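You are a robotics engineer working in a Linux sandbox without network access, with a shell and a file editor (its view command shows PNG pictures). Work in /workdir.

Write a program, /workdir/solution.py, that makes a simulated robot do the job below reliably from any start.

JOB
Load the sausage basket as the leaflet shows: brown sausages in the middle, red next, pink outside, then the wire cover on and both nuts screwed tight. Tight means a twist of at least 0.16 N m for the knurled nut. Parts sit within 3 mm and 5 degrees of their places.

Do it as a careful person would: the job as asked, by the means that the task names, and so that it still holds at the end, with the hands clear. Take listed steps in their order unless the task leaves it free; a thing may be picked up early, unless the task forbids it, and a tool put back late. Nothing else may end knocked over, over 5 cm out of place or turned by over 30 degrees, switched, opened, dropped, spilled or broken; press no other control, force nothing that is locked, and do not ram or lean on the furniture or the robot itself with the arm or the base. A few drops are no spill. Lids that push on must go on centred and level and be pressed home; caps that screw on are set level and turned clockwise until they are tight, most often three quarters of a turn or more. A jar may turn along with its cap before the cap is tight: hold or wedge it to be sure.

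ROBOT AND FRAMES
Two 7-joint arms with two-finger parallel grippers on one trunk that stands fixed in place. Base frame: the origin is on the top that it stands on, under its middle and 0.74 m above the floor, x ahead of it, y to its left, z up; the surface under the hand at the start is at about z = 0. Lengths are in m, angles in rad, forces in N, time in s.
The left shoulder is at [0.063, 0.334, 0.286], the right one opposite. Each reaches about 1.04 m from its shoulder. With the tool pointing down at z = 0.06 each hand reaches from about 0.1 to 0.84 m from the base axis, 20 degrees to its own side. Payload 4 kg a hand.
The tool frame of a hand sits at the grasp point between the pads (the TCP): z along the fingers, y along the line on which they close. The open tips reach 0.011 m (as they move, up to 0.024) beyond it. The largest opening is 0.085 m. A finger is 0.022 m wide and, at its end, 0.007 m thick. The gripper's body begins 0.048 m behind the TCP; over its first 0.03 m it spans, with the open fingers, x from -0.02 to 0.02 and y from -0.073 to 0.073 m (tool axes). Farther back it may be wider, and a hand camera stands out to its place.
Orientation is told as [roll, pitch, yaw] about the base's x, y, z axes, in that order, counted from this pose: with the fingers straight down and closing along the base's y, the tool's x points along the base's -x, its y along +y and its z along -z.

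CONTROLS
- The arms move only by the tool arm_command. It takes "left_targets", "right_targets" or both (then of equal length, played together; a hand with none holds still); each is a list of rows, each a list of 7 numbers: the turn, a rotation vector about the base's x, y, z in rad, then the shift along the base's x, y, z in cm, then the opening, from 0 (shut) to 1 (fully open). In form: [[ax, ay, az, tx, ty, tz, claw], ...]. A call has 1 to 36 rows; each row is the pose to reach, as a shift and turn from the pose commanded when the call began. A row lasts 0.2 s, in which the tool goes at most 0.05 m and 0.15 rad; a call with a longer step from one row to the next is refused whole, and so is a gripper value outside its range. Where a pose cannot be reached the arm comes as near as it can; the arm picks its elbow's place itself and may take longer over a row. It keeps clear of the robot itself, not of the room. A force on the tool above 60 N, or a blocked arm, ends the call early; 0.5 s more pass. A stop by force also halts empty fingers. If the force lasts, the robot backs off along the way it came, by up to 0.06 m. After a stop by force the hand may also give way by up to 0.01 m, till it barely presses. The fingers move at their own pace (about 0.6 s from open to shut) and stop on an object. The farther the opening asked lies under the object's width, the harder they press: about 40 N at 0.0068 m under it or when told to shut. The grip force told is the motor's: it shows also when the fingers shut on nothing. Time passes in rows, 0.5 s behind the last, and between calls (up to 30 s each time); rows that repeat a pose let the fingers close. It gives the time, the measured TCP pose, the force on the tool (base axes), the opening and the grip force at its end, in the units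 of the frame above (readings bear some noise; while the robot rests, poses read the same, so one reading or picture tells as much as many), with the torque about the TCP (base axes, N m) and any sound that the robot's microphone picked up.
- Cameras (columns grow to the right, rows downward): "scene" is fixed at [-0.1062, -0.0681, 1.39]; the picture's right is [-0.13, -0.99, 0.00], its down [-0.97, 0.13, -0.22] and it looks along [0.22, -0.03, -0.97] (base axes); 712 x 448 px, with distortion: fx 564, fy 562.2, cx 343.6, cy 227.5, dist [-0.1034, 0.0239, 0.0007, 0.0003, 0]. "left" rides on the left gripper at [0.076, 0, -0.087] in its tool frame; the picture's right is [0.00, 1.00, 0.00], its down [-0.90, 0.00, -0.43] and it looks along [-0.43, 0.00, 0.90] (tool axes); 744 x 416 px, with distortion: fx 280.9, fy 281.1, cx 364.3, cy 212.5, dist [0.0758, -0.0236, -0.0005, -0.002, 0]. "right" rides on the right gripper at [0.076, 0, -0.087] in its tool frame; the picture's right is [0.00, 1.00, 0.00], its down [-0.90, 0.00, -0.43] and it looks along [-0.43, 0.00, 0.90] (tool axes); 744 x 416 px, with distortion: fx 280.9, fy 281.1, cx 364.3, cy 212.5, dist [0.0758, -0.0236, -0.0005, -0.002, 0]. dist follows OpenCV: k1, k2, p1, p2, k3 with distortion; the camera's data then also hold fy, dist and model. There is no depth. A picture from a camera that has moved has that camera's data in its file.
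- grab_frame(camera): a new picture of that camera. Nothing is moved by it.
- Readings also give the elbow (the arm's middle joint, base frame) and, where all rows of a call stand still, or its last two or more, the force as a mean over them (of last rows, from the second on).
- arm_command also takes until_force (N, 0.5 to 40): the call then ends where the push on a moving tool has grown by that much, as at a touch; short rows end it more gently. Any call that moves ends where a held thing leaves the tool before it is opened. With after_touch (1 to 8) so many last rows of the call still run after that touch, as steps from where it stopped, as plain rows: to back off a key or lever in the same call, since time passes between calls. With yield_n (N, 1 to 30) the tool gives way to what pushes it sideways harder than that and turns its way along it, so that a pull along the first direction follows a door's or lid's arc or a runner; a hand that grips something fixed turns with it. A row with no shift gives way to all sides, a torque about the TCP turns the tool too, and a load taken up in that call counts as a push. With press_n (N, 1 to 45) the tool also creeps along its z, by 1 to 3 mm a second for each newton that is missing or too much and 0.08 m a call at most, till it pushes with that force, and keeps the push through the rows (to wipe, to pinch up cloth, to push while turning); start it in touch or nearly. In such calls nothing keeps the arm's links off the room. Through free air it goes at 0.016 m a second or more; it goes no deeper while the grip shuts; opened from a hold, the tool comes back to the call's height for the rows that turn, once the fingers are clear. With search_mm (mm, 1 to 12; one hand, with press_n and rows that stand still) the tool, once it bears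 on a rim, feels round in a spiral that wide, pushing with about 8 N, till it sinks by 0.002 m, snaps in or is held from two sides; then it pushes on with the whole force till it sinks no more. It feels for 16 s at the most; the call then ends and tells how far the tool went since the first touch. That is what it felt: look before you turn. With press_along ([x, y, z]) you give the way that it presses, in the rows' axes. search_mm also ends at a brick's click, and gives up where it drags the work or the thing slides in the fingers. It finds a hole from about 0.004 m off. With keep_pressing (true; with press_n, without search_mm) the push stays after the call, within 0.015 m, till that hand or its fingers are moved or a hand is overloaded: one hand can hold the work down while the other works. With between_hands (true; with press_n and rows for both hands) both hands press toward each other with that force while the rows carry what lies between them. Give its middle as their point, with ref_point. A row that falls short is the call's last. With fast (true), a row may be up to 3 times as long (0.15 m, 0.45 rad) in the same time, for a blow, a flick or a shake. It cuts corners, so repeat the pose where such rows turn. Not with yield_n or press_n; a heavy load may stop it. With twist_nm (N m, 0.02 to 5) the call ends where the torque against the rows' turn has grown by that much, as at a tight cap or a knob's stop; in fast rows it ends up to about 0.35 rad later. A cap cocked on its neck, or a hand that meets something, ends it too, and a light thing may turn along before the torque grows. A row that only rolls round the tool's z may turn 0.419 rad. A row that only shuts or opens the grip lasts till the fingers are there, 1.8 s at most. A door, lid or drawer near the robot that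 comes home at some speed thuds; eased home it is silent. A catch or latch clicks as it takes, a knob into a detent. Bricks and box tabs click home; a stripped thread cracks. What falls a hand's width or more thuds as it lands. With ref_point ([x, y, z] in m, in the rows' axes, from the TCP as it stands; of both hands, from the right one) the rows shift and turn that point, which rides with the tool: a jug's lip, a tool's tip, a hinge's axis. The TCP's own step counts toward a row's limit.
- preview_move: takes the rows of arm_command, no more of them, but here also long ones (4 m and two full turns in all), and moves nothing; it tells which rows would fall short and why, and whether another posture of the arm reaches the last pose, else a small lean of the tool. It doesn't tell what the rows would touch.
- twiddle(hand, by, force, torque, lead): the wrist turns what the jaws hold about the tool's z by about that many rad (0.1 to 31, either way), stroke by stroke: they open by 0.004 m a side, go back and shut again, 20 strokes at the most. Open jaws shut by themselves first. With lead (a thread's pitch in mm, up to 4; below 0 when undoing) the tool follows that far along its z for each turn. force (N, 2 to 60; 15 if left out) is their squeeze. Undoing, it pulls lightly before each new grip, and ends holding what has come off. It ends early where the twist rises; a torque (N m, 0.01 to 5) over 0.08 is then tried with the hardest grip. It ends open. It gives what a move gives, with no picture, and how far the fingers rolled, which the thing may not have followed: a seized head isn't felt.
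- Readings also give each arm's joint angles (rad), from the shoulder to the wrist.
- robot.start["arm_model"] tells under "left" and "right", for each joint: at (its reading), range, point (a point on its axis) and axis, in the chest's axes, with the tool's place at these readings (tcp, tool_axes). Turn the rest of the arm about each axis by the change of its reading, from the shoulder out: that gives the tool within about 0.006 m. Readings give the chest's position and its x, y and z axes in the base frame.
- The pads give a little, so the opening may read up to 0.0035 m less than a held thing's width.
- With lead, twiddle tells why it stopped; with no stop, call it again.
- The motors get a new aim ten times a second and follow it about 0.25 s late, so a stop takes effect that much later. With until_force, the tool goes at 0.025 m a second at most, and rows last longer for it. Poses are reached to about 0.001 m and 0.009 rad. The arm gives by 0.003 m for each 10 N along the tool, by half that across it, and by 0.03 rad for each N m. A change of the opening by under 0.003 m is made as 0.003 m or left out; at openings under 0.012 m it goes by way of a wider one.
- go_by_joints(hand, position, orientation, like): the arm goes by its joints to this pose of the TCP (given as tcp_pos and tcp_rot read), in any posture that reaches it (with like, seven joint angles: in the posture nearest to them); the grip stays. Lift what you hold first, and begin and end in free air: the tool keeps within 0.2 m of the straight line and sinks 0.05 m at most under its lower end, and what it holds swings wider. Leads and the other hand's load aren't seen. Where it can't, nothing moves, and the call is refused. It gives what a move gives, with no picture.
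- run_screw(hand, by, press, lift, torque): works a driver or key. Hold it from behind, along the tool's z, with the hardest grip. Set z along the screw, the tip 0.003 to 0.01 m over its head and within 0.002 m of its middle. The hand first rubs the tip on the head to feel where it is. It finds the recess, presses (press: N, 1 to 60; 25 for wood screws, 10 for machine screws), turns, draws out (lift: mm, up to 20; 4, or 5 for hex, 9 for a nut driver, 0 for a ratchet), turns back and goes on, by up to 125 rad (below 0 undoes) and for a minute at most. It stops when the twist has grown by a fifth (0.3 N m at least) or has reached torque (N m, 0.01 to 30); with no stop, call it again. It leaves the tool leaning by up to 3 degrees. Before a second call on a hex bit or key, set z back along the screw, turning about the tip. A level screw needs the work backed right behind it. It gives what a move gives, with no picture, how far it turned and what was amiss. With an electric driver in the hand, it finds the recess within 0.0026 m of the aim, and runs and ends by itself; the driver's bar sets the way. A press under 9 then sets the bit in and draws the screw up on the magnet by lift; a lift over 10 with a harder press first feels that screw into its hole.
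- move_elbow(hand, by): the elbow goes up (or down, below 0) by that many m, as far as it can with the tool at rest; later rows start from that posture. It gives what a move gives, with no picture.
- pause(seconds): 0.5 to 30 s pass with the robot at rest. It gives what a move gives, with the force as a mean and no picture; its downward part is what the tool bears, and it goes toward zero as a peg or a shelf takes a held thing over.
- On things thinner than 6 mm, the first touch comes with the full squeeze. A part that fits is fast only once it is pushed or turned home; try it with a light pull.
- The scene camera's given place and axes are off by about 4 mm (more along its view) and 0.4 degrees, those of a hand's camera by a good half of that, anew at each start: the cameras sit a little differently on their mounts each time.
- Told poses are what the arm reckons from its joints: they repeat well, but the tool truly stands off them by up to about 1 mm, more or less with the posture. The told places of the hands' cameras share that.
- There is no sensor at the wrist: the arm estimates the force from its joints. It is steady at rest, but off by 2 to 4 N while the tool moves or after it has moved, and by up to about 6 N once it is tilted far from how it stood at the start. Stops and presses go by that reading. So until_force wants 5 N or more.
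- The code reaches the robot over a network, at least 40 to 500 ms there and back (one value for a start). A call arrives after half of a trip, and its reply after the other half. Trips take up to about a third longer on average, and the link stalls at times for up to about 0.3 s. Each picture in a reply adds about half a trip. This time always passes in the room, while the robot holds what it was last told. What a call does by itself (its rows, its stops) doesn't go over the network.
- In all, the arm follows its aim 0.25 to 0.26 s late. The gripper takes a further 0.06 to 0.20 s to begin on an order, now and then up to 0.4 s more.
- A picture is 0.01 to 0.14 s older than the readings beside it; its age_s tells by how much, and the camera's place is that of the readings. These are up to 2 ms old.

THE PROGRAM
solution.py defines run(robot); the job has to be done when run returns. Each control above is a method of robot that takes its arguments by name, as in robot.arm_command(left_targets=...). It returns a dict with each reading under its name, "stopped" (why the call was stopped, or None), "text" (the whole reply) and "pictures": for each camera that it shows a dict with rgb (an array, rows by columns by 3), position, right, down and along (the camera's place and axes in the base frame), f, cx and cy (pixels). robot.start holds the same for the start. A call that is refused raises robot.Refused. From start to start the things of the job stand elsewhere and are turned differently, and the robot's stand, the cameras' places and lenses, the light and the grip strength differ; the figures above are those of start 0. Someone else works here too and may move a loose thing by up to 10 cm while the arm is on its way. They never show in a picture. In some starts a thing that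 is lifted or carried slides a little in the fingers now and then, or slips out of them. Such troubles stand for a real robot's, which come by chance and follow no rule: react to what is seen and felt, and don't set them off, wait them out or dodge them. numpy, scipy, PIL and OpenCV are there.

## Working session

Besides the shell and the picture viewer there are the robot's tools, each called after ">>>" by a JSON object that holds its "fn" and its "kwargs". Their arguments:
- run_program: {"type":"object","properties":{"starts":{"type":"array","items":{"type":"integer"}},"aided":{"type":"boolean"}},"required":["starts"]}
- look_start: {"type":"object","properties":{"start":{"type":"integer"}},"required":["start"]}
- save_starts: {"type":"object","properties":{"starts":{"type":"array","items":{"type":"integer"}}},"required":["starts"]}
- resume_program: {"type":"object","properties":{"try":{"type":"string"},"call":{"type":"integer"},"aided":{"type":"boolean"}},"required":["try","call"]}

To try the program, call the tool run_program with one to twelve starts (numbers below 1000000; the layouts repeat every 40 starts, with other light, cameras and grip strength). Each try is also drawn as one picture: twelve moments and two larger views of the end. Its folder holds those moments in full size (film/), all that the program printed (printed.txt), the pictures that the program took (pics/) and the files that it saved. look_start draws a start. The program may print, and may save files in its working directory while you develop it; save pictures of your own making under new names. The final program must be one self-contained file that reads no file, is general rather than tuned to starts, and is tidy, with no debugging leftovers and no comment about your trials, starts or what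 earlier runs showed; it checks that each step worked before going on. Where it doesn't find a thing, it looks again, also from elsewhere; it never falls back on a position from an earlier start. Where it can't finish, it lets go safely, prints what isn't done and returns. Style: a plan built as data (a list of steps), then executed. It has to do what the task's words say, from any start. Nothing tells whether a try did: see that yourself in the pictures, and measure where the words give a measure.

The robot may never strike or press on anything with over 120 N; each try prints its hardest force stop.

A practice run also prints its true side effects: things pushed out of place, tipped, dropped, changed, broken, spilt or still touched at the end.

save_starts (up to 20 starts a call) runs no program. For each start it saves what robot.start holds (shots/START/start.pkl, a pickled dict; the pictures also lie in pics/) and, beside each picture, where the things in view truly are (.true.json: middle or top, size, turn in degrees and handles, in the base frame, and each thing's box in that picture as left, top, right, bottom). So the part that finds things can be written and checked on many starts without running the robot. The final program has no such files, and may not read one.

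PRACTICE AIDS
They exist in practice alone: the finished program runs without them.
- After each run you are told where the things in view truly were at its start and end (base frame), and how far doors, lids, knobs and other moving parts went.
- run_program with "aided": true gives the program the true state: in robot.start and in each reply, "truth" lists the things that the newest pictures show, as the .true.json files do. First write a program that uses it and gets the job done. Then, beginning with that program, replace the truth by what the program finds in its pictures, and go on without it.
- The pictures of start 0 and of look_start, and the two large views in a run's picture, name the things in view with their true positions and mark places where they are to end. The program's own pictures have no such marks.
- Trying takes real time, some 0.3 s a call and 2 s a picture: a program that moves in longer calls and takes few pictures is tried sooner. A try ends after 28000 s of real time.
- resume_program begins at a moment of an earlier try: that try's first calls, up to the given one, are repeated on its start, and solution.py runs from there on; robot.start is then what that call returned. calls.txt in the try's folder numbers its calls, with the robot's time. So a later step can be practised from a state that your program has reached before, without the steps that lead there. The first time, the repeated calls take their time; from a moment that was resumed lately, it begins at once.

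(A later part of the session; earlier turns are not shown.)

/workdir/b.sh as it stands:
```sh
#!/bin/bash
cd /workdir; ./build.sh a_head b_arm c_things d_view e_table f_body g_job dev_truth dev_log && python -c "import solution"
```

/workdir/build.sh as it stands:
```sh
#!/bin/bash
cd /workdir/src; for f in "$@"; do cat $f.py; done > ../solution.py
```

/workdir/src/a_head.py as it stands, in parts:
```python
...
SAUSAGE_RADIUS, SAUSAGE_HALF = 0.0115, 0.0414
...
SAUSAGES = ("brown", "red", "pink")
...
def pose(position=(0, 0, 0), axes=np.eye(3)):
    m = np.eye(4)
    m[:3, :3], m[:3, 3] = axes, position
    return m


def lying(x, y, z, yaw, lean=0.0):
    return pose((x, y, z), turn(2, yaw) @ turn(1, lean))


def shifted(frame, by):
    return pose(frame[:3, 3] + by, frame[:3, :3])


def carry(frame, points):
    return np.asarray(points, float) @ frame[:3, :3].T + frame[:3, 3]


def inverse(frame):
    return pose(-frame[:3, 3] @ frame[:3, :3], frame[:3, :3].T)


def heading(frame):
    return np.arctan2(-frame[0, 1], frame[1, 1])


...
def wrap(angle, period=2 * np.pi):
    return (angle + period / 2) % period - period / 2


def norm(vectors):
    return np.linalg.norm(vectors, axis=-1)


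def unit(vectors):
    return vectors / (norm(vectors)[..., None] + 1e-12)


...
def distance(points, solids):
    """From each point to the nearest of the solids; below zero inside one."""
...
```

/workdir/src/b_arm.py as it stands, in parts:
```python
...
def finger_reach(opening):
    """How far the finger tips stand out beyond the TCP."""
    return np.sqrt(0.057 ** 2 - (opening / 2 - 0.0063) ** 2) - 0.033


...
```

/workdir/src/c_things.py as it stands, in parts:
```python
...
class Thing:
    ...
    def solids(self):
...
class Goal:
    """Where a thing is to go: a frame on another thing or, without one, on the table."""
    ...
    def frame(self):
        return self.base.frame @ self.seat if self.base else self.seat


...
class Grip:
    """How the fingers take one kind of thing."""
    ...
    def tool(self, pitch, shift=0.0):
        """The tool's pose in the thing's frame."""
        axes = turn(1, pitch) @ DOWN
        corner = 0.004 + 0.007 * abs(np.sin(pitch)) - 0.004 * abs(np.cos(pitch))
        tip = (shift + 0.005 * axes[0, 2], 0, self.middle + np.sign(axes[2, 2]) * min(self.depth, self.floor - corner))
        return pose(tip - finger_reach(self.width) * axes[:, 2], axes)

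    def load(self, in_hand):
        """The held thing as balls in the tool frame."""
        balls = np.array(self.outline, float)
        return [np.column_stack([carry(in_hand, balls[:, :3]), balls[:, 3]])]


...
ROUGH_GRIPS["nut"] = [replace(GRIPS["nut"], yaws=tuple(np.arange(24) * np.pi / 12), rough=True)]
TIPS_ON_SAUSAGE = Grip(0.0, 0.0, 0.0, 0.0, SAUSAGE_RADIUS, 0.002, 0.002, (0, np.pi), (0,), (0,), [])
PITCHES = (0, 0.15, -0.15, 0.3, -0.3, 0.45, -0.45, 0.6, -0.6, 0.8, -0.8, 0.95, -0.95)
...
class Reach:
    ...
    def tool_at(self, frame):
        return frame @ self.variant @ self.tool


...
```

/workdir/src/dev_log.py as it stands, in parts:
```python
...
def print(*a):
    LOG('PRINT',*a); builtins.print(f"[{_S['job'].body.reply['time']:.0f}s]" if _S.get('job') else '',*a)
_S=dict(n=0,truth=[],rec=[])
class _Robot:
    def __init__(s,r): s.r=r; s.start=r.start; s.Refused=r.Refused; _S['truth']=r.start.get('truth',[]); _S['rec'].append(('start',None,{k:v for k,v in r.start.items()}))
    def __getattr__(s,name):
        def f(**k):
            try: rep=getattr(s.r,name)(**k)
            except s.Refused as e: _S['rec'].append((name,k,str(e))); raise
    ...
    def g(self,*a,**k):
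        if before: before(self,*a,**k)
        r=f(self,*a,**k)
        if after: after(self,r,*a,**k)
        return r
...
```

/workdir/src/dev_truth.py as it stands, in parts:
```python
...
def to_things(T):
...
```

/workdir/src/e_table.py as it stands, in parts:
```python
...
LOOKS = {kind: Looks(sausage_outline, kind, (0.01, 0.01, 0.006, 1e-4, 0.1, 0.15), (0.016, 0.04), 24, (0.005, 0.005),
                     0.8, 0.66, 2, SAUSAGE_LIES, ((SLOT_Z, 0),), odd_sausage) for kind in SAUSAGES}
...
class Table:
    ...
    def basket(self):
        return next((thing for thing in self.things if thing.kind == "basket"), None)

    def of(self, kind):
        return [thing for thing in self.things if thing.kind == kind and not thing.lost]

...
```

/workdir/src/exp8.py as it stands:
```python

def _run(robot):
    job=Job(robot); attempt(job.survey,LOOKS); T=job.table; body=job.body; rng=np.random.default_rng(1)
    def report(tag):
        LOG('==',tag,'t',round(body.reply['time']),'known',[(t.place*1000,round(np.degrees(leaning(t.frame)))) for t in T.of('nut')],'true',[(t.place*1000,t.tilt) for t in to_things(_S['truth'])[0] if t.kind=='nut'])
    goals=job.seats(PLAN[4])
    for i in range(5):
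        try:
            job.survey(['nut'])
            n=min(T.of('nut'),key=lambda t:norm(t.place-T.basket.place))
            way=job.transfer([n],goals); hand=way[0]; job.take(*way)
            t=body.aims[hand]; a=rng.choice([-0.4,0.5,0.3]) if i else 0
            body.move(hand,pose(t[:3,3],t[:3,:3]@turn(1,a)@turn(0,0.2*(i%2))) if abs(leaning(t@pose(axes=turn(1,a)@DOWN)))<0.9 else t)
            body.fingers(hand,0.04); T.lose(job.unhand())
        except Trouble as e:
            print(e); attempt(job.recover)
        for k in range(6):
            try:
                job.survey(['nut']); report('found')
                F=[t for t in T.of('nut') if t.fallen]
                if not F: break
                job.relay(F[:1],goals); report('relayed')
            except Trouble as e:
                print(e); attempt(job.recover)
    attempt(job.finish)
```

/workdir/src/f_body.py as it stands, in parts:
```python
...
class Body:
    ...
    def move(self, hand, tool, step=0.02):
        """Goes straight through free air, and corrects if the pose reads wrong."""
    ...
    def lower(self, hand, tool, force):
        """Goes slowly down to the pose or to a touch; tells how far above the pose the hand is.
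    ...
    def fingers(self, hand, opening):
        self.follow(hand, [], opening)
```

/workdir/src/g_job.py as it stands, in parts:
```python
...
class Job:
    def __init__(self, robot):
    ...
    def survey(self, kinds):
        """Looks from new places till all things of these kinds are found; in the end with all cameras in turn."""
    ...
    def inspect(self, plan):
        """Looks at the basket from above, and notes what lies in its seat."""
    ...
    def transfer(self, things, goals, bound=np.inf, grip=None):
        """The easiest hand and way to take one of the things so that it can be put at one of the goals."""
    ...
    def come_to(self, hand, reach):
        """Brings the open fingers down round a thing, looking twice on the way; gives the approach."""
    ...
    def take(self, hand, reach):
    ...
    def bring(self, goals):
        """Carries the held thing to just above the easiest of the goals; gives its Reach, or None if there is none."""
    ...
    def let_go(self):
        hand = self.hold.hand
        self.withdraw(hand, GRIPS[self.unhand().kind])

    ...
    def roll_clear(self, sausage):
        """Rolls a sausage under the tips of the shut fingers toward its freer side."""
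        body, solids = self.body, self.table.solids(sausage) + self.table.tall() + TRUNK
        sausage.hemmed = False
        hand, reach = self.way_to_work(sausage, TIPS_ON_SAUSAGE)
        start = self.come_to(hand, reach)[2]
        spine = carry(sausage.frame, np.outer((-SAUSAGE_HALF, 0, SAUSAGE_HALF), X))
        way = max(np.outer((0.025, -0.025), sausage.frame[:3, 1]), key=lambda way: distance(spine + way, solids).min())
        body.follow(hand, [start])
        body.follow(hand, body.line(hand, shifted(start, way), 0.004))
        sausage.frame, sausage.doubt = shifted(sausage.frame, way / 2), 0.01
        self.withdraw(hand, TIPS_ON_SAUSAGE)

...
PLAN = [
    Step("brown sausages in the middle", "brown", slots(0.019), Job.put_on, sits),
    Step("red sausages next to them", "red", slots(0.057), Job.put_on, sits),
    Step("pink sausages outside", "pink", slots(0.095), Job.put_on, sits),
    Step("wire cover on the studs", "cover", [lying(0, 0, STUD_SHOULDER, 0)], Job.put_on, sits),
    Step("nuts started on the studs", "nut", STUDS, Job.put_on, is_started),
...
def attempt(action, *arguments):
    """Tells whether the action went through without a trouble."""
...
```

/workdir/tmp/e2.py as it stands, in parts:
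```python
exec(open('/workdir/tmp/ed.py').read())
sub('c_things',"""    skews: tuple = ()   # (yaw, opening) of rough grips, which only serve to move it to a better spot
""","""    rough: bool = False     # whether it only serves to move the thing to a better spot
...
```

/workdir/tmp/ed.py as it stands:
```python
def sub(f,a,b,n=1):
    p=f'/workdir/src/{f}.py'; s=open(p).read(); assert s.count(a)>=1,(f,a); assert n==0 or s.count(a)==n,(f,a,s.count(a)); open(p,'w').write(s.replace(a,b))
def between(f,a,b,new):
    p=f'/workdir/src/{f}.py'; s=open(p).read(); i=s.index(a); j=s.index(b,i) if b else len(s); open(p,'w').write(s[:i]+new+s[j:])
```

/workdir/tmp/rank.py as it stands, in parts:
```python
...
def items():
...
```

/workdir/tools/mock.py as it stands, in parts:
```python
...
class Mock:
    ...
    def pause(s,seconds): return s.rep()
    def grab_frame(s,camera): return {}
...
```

>>> {"fn": "resume_program", "kwargs": {"try": "031_start36", "call": 188, "aided": true}}

```text
start 36: the program crashed; ended at 440 s after 0 calls; force stops 0; side effects: none; picture: runs/032_start36/film.png
truly, at the start (base frame, m): sausage basket middle [0.211, -0.327, 0.026], turned -88.0 degrees; pork sausage middle [0.309, -0.029, 0.02], turned -12.0 degrees; chorizo sausage middle [0.044, -0.207, 0.012], turned 125.0 degrees; beef sausage middle [0.244, -0.069, 0.02], turned 6.0 degrees; beef sausage middle [0.263, -0.595, 0.02], turned 2.0 degrees; chorizo sausage middle [0.203, -0.592, 0.02], turned -3.0 degrees; pork sausage middle [0.143, -0.589, 0.02], turned -8.0 degrees; wire cover middle [0.365, -0.32, 0.022], turned -90.0 degrees; knurled nut middle [0.405, -0.099, 0.008], turned -18.0 degrees; knurled nut middle [0.497, -0.524, 0.008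], turned 169.0 degrees; leaflet middle [0.545, -0.258, 0.133], turned -91.0 degrees; courgette slice middle [0.356, 0.078, 0.022], turned -130.0 degrees; corn wheel middle [0.28, 0.078, 0.023], turned 110.0 degrees; meat board middle [0.203, -0.592, 0.004], turned -93.0 degrees; corn wheel middle [0.356, 0.153, 0.023], turned -170.0 degrees; meat board middle [0.244, -0.069, 0.004], turned -84.0 degrees
truly, at the end (base frame, m): sausage basket middle [0.211, -0.327, 0.026], turned -88.0 degrees; pork sausage middle [0.209, -0.233, 0.026], turned 92.0 degrees; chorizo sausage middle [0.209, -0.269, 0.026], turned 92.0 degrees; beef sausage middle [0.21, -0.307, 0.026], turned -88.0 degrees; beef sausage middle [0.212, -0.347, 0.026], turned -88.0 degrees; chorizo sausage middle [0.213, -0.385, 0.026], turned -88.0 degrees; pork sausage middle [0.232, -0.479, 0.012], turned -82.0 degrees; wire cover middle [0.365, -0.32, 0.022], turned -90.0 degrees; knurled nut middle [0.405, -0.099, 0.008], turned -18.0 degrees; knurled nut middle [0.497, -0.524, 0.008], turned 169.0 degrees; leaflet middle [0.545, -0.258, 0.133], turned -91.0 degrees; meat board middle [0.244, -0.069, 0.004], turned -84.0 degrees; meat board middle [0.203, -0.592, 0.004], turned -93.0 degrees; courgette slice middle [0.356, 0.078, 0.022], turned -130.0 degrees; corn wheel middle [0.28, 0.078, 0.023], turned 110.0 degrees; onion slice middle [0.204, 0.078, 0.02], turned -10.0 degrees
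 looks 0 cpu 0
Traceback (most recent call last):
  File "solution.py", line 1821, in run
    try: _run(_Robot(robot))
         ~~~~^^^^^^^^^^^^^^^
  File "solution.py", line 1736, in run
    job = Job(robot)
  File "solution.py", line 1225, in __init__
    scene = View(robot.start["pictures"]["scene"])
                 ~~~~~~~~~~~~~~~~~~~~~~~^^^^^^^^^
KeyError: 'scene'
```

```bash
cd /workdir; python - <<'EOF'
exec(open('/workdir/tmp/ed.py').read())
sub('dev_log',"    def __init__(s,r): s.r=r;","""    def __init__(s,r):
        if len(r.start.get('pictures',{}))<3:
            st=dict(r.pause(seconds=0.5)); fr=[r.grab_frame(camera=c) for c in ('left','right','scene')]; st['pictures']={c:p for f in fr for c,p in f['pictures'].items()}; st['truth']=fr[2].get('truth',[]); r.start=st
        s.r=r;""")
EOF
./b.sh
```

```text
(no output)
```

>>> {"fn": "resume_program", "kwargs": {"try": "031_start36", "call": 188, "aided": true}}

```text
start 36: the program ran to its end; ended at 1247 s after 338 calls; force stops 0; side effects: none; picture: runs/033_start36/film.png
truly, at the start (base frame, m): sausage basket middle [0.211, -0.327, 0.026], turned -88.0 degrees; pork sausage middle [0.309, -0.029, 0.02], turned -12.0 degrees; chorizo sausage middle [0.044, -0.207, 0.012], turned 125.0 degrees; beef sausage middle [0.244, -0.069, 0.02], turned 6.0 degrees; beef sausage middle [0.263, -0.595, 0.02], turned 2.0 degrees; chorizo sausage middle [0.203, -0.592, 0.02], turned -3.0 degrees; pork sausage middle [0.143, -0.589, 0.02], turned -8.0 degrees; wire cover middle [0.365, -0.32, 0.022], turned -90.0 degrees; knurled nut middle [0.405, -0.099, 0.008], turned -18.0 degrees; knurled nut middle [0.497, -0.524, 0.008], turned 169.0 degrees; leaflet middle [0.545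, -0.258, 0.133], turned -91.0 degrees; courgette slice middle [0.356, 0.078, 0.022], turned -130.0 degrees; corn wheel middle [0.28, 0.078, 0.023], turned 110.0 degrees; meat board middle [0.203, -0.592, 0.004], turned -93.0 degrees; corn wheel middle [0.356, 0.153, 0.023], turned -170.0 degrees; meat board middle [0.244, -0.069, 0.004], turned -84.0 degrees
truly, at the end (base frame, m): sausage basket middle [0.211, -0.326, 0.026], turned -89.0 degrees; pork sausage middle [0.209, -0.232, 0.026], turned 92.0 degrees; chorizo sausage middle [0.21, -0.269, 0.026], turned 91.0 degrees; beef sausage middle [0.211, -0.307, 0.026], turned -56.0 degrees; beef sausage middle [0.212, -0.346, 0.026], turned -88.0 degrees; chorizo sausage middle [0.213, -0.384, 0.026], turned -89.0 degrees; pork sausage middle [0.213, -0.421, 0.026], turned -89.0 degrees; wire cover middle [0.212, -0.327, 0.061], turned -89.0 degrees; knurled nut middle [0.208, -0.199, 0.051], turned -70.0 degrees; knurled nut middle [0.214, -0.453, 0.051], turned -33.0 degrees
[575s] something is in the fingers' way at the pink
[580s] roll pink [ 232. -480.   12.]
[1247s] looks 40 cpu 101
```

```bash
cd /workdir; grep -B8 -A16 'PRINT roll' runs/033_start36/log.txt | cut -c1-150; python - <<'EOF'
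import pickle
R=pickle.load(open('/workdir/runs/033_start36/rec.pkl','rb')); n=0; last=None
for name,k,r in R[1:]:
    if name=='grab_frame':
        n+=1; p=[(t['centre'],t['yaw']) for t in r['truth'] if t['name'].startswith('pork') and t['centre'][1]<-0.44]
        if p and p!=last: print(n,p)
        last=p or last
    elif name=='arm_command' and r['right_opening']<0.003: print('   ',r['right_tcp_pos'],r['right_ft_force'],r['stopped'] and 'stop')
EOF
head -30 runs/033_start36/log.txt | cut -c1-150
```

```text
  look7 r t567 z0.12 miss[] ba(-1.2,0.7,0.1,-0.3°) co(-0.8,1.0,0.5,-0.2°) pi(-0.4,-0.4,-0.3,-0.3°)
  look8 r t569 z0.06 miss[] ba(-0.7,1.0,0.4,-0.3°) pi(-0.1,-0.1,-0.1,-0.3°)
   stop arm_command stopped in row 10 (right hand): the force on the tool changed by as mu
   stop arm_command stopped in row 3 (right hand): the force on the tool changed by as muc
  lower short 5.9
PRINT something is in the fingers' way at the pink
  look9 r t580 z0.23 miss[] ba(-0.7,0.1,-0.1,-0.3°) co(-0.9,0.7,0.7,-0.2°)
inspect br[-19.8  -0.4  26.3]P br[19.9 -0.3 26.3]P re[-57.7  -0.4  26.3]P re[57.9  0.  26.2]P pi[-94.2   0.1  26.2]P
PRINT roll pink [ 232. -480.   12.]
  look10 r t584 z0.15 miss[] ba(-1.5,0.6,0.2,-0.1°) co(-1.6,1.3,0.6,-0.1°) pi(-0.9,-0.2,0.0,0.7°)
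  look11 r t587 z0.07 miss[] ba(-0.8,1.2,0.2,-0.4°) pi(-0.3,0.2,7.5,0.5°)
  lower short 0.1
withdraw []
  look12 r t601 z0.21 miss[] ba(-1.6,-0.1,0.1,-0.3°) co(-0.9,1.1,0.6,-0.2°)
inspect br[-19.9   0.5  26.3]P br[19.8  0.7 26.3]P re[-57.8   0.5  26.3]P re[57.9  1.  26.2]P pi[-94.3   1.   26.2]P
  look13 r t608 z0.13 miss[] ba(-1.2,0.7,0.2,-0.3°) co(-1.2,0.4,0.5,-0.2°) pi(-0.7,-0.5,-0.2,0.6°)
  look14 r t611 z0.06 miss[] ba(-1.1,1.1,0.3,-0.3°) co(-1.0,0.8,0.5,-0.2°) pi(-0.5,-0.2,-0.0,0.6°)
  lower short -0.1
take right pink open 0.022 F 9.4 cost 3.5 pitch 0.3
  held a 0.63 s 0.91 [1.1 0.1 2.5] -0.0
  look15 r t622 z0.15 miss[] ba(-1.1,-0.2,0.1,-0.2°) co(-1.0,1.0,0.4,-0.2°) pi*(-0.1,0.8,1.0,-1.2°)
  held a 0.73 s 0.91 [ 0.1 -0.1  0.5] -0.0
  look16 r t624 z0.07 miss[] ba(-1.1,-0.2,0.3,-0.3°) pi*(-0.1,-0.1,1.8,-1.3°)
   stop arm_command stopped in row 8 (right hand): the force on the tool changed by as muc
  lower short 2.4
1 [([0.232, -0.479, 0.012], -82.0)]
9 [([0.232, -0.479, 0.012], -83.0)]
    [0.2708, -0.3934, 0.2289] [-0.3, 1.9, -1.4] None
    [0.237, -0.4783, 0.0745] [-0.4, 1.6, 0.7] None
    [0.237, -0.4783, 0.0818] [-1.0, 1.0, -1.6] None
    [0.2372, -0.4775, 0.0539] [-0.5, 1.0, 0.7] None
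    [0.2372, -0.4775, 0.054] [-0.5, 1.0, 0.7] None
    [0.2401, -0.503, 0.054] [0.8, 2.9, 0.2] None
    [0.2404, -0.5027, 0.0816] [-1.1, 1.8, -1.3] None
    [0.2623, -0.4994, 0.1535] [-0.4, 2.0, -1.7] None
  look0 l t441 z0.53 miss['basket', 'cover', 'brown', 'red', 'pink', 'nut']
  look0 r t441 z0.21 miss['nut'] ba(-1.2,-0.7,0.1,-0.2°) co(-0.7,0.4,0.6,-0.2°)
  look1 r t468 z0.28 miss['nut'] ba(-0.9,-0.1,0.3,-0.2°) co(-0.6,0.4,0.5,-0.3°)
  look2 r t490 z0.28 miss['nut'] ba(2.0,-1.0,0.1,-0.3°) co(1.8,0.7,0.8,-0.2°)
  look3 l t512 z0.23 miss['nut'] ba(-0.2,-0.5,-0.6,-1.1°) co(0.9,-0.9,0.8,-0.9°)
  look4 r t552 z0.30 miss[] ba(-0.1,0.3,-0.7,-0.8°) co(0.1,-0.4,0.6,-0.3°)
  look5 r t560 z0.23 miss[] ba(-0.7,0.1,-0.6,-0.3°) co(-1.4,1.0,0.3,-0.2°)
inspect br[-20.2  -0.6  26.2] br[19.6 -0.5 26.2]P re[-58.1  -0.7  26.2] re[57.7 -0.  26.1]P pi[-94.5  -0.4  26.1]P
  look6 r t562 z0.22 miss[] ba(-0.8,-0.2,-0.6,-0.3°) co(-1.1,0.5,0.2,-0.2°)
inspect br[-20.1  -0.5  26.3]P br[19.7 -0.3 26.2]P re[-58.   -0.4  26.3]P re[57.8 -0.1 26.1]P pi[-94.3  -0.1  26.2]P
  look7 r t567 z0.12 miss[] ba(-1.2,0.7,0.1,-0.3°) co(-0.8,1.0,0.5,-0.2°) pi(-0.4,-0.4,-0.3,-0.3°)
  look8 r t569 z0.06 miss[] ba(-0.7,1.0,0.4,-0.3°) pi(-0.1,-0.1,-0.1,-0.3°)
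   stop arm_command stopped in row 10 (right hand): the force on the tool changed by as mu
   stop arm_command stopped in row 3 (right hand): the force on the tool changed by as muc
  lower short 5.9
PRINT something is in the fingers' way at the pink
  look9 r t580 z0.23 miss[] ba(-0.7,0.1,-0.1,-0.3°) co(-0.9,0.7,0.7,-0.2°)
inspect br[-19.8  -0.4  26.3]P br[19.9 -0.3 26.3]P re[-57.7  -0.4  26.3]P re[57.9  0.  26.2]P pi[-94.2   0.1  26.2]P
PRINT roll pink [ 232. -480.   12.]
  look10 r t584 z0.15 miss[] ba(-1.5,0.6,0.2,-0.1°) co(-1.6,1.3,0.6,-0.1°) pi(-0.9,-0.2,0.0,0.7°)
  look11 r t587 z0.07 miss[] ba(-0.8,1.2,0.2,-0.4°) pi(-0.3,0.2,7.5,0.5°)
  lower short 0.1
withdraw []
  look12 r t601 z0.21 miss[] ba(-1.6,-0.1,0.1,-0.3°) co(-0.9,1.1,0.6,-0.2°)
inspect br[-19.9   0.5  26.3]P br[19.8  0.7 26.3]P re[-57.8   0.5  26.3]P re[57.9  1.  26.2]P pi[-94.3   1.   26.2]P
  look13 r t608 z0.13 miss[] ba(-1.2,0.7,0.2,-0.3°) co(-1.2,0.4,0.5,-0.2°) pi(-0.7,-0.5,-0.2,0.6°)
  look14 r t611 z0.06 miss[] ba(-1.1,1.1,0.3,-0.3°) co(-1.0,0.8,0.5,-0.2°) pi(-0.5,-0.2,-0.0,0.6°)
  lower short -0.1
take right pink open 0.022 F 9.4 cost 3.5 pitch 0.3
  held a 0.63 s 0.91 [1.1 0.1 2.5] -0.0
```

```bash
cd /workdir; python - <<'EOF'
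import pickle
for run in ('031_start29','031_start9'):
    R=pickle.load(open(f'/workdir/runs/{run}/rec.pkl','rb')); prev=None; c=0
    for name,k,r in R[1:]:
        if name=='grab_frame' or isinstance(r,str): continue
        if name=='arm_command' and r['stopped'] and 'until_force' in k and c<5:
            h='left' if 'left_targets' in k else 'right'; c+=1
            print(run,k['until_force'],prev[h+'_tcp_pos'][2],prev[h+'_ft_force'][2],'->',r[h+'_tcp_pos'][2],r[h+'_ft_force'],r['stopped'][30:200])
        prev=r
EOF
```

```text
031_start29 8 0.0627 0.9 -> 0.0544 [-0.3, 0.9, 2.9]  the force on the tool changed by as much as was asked; the commanded pose now lies on the row's line, as far along as the tool got
031_start29 8 0.0544 2.9 -> 0.0529 [-1.8, -1.3, -0.2]  the force on the tool changed by as much as was asked; the commanded pose now lies on the row's line, as far along as the tool got
031_start29 6 0.0615 -1.0 -> 0.0415 [-0.4, 1.0, 1.0]  the force on the tool changed by as much as was asked; the commanded pose now lies on the row's line, as far along as the tool got
031_start29 6 0.0615 -0.5 -> 0.0418 [-0.5, 1.0, 0.2]  the force on the tool changed by as much as was asked; the commanded pose now lies on the row's line, as far along as the tool got
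031_start29 6 0.0618 0.0 -> 0.0419 [0.0, 1.1, -0.3]  the force on the tool changed by as much as was asked; the commanded pose now lies on the row's line, as far along as the tool got
031_start9 8 0.0564 -0.2 -> 0.0404 [0.7, -1.1, 1.7] the force on the tool changed by as much as was asked; the commanded pose now lies on the row's line, as far along as the tool got
031_start9 8 0.0404 1.7 -> 0.0404 [1.1, -1.4, 0.5] the force on the tool changed by as much as was asked; the commanded pose now lies on the row's line, as far along as the tool got
031_start9 8 0.0567 2.9 -> 0.0418 [1.3, 0.3, 3.9] the force on the tool changed by as much as was asked; the commanded pose now lies on the row's line, as far along as the tool got
031_start9 8 0.0418 3.9 -> 0.0418 [1.3, -0.4, 2.5] the force on the tool changed by as much as was asked; the commanded pose now lies on the row's line, as far along as the tool got
031_start9 6 0.0613 -0.2 -> 0.0417 [-1.0, 1.5, 0.1]  the force on the tool changed by as much as was asked; the commanded pose now lies on the row's line, as far along as the tool got
```

```bash
cd /workdir; python - <<'EOF'
exec(open('/workdir/tmp/ed.py').read())
sub('c_things',"TIPS_ON_SAUSAGE = Grip(0.0, 0.0, 0.0, 0.0, SAUSAGE_RADIUS, 0.002, 0.002,","TIPS_OVER_SAUSAGE = Grip(0.0, 0.0, 0.0, 0.0, SAUSAGE_RADIUS + 0.005, 0.0, 0.0,")
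sub('g_job',"TIPS_ON_SAUSAGE","TIPS_OVER_SAUSAGE",0)
sub('g_job',"""        start = self.come_to(hand, reach)[2]
        spine""","""        body.lower(hand, shifted(self.come_to(hand, reach)[2], -0.015 * Z), 5)
        start = shifted(body.aims[hand], -0.002 * Z)
        spine""")
open('/workdir/src/exp9.py','w').write('''
def _run(robot):
    job=Job(robot); attempt(job.survey,LOOKS); T=job.table; body=job.body
    def true(t): 
        u=min([u for u in to_things(_S['truth'])[0] if u.kind in SAUSAGES],key=lambda u:norm(u.place-t.place)); B=[u for u in to_things(_S['truth'])[0] if u.kind=='basket']
        return (carry(inverse(T.basket.frame),u.place)*1000).round(1), round(np.degrees(wrap(heading(u.frame)-heading(T.basket.frame),np.pi))),B and B[0].place*1000
    B=T.basket
    for kind,x,y,yaw in (('brown',0,1,0),('red',1,0,np.pi/2),('pink',0,-1,0)):
      try:
        spots=[Goal(B.frame@lying(s*x*0.168,s*y*0.095,SAUSAGE_RADIUS,yaw)) for s in ((1,-1) if x else (1,))]
        spots=[g for g in spots if distance(carry(g.frame,np.outer((-.05,0,.05),X)),T.solids(B)).min()>0.02]
        way=spots and job.transfer(T.of(kind),spots)
        if not way: print('no way',kind); continue
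        job.take(*way); hand=way[0]; t=job.hold.thing; reach=job.bring(spots); tool=reach.tool_at(reach.target.frame); body.lower(hand,tool,6)
        inward=unit((B.place-reach.target.frame[:3,3])*(1,1,0)); job.let_go()
        # push it against the basket
        body.fingers(hand,0.0); p=tool[:3,3]*(1,1,0); ax=tool[:3,:3]
        def at(d,z): return pose(reach.target.frame[:3,3]*(1,1,0)+inward*d+z*Z-finger_reach(0)*ax[:,2],ax)
        body.move(hand,at(-0.028,0.06)); body.move(hand,at(-0.028,0.007)); body.move(hand,at(0.0005,0.007),step=0.004); body.move(hand,at(-0.006,0.007)); body.move(hand,at(-0.006,0.11)); body.fingers(hand,0.04)
        t.frame=shifted(t.frame,0.019*inward); t.doubt=0.01
        for k in range(2):
            job.inspect(PLAN); job.survey([kind]); t=min(T.of(kind),key=lambda u:norm(u.place-t.place)); print(kind,'before',true(t))
            job.roll_clear(t); job.inspect(PLAN); print(kind,'after',true(t))
      except Trouble as e:
        print(e); attempt(job.recover)
    attempt(job.finish)
''')
EOF
./build.sh a_head b_arm c_things d_view e_table f_body g_job dev_truth dev_log exp9; python -c "import solution"
```

```text
(no output)
```

>>> {"fn": "run_program", "kwargs": {"starts": [29], "aided": true}}

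```text
start 29: the program ran to its end; ended at 349 s after 166 calls; force stops 0; side effects: none; picture: runs/034_start29/film.png
truly, at the start (base frame, m): sausage basket middle [0.241, -0.455, 0.026], turned -89.0 degrees; pork sausage middle [0.261, -0.185, 0.02], turned -166.0 degrees; chorizo sausage middle [0.092, -0.149, 0.012], turned 12.0 degrees; beef sausage middle [0.209, -0.2, 0.02], turned 3.0 degrees; beef sausage middle [0.378, -0.713, 0.02], turned -4.0 degrees; chorizo sausage middle [0.297, -0.733, 0.02], turned 14.0 degrees; pork sausage middle [0.116, -0.655, 0.012], turned 26.0 degrees; wire cover middle [0.415, -0.47, 0.022], turned -90.0 degrees; knurled nut middle [0.381, -0.278, 0.008], turned 166.0 degrees; knurled nut middle [0.572, -0.693, 0.008], turned -21.0 degrees; meat board middle [0.319, -0.704, 0.004], turned -99.0 degrees; corn wheel middle [0.406, 0.003, 0.023], turned -170.0 degrees; courgette slice middle [0.406, -0.072, 0.022], turned -130.0 degrees; leaflet middle [0.614, 0.205, 0.133], turned -90.0 degrees; onion slice middle [0.406, 0.078, 0.02], turned 150.0 degrees; corn wheel middle [0.33, -0.072, 0.023], turned 110.0 degrees
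truly, at the end (base frame, m): sausage basket middle [0.243, -0.455, 0.026], turned -90.0 degrees; pork sausage middle [0.143, -0.452, 0.012], turned -180.0 degrees; chorizo sausage middle [0.092, -0.149, 0.012], turned 12.0 degrees; beef sausage middle [0.209, -0.2, 0.02], turned 3.0 degrees; beef sausage middle [0.338, -0.455, 0.012], turned 0.0 degrees; chorizo sausage middle [0.24, -0.61, 0.012], turned -90.0 degrees; pork sausage middle [0.116, -0.655, 0.012], turned 26.0 degrees; wire cover middle [0.415, -0.47, 0.022], turned -90.0 degrees; knurled nut middle [0.381, -0.278, 0.008], turned 166.0 degrees; knurled nut middle [0.572, -0.693, 0.008], turned -21.0 degrees
[98s] brown before (array([-0.9, 75. , 12.4]), 0, array([ 239., -455.,    0.]))
[98s] roll brown [ 313. -456.   11.]
[128s] brown after (array([-1.4, 88.7, 12.8]), 0, array([ 239., -455.,    0.]))
[131s] brown before (array([-1. , 88.5, 12.7]), 0, array([ 239., -455.,    0.]))
[131s] roll brown [ 327. -454.   11.]
[156s] brown after (array([ 0.4, 99.1, 13.1]), 0, array([ 239., -455.,    0.]))
[203s] the hand did not come to its pose
[277s] pink before (array([  0.1, -74.6,  12.6]), 0, array([ 243., -455.,    0.]))
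[277s] roll pink [ 168. -455.   19.]
[305s] pink after (array([ -1.1, -87. ,  12.8]), 0, array([ 243., -455.,    0.]))
[309s] pink before (array([ -2.1, -86.1,  13.5]), 0, array([ 243., -455.,    0.]))
[309s] roll pink [ 156. -453.   11.]
[337s] pink after (array([  -3.2, -100.3,   13.6]), 0, array([ 243., -455.,    0.]))
[349s] looks 26 cpu 46
```

```bash
cd /workdir; ./b.sh
```

```text
(no output)
```

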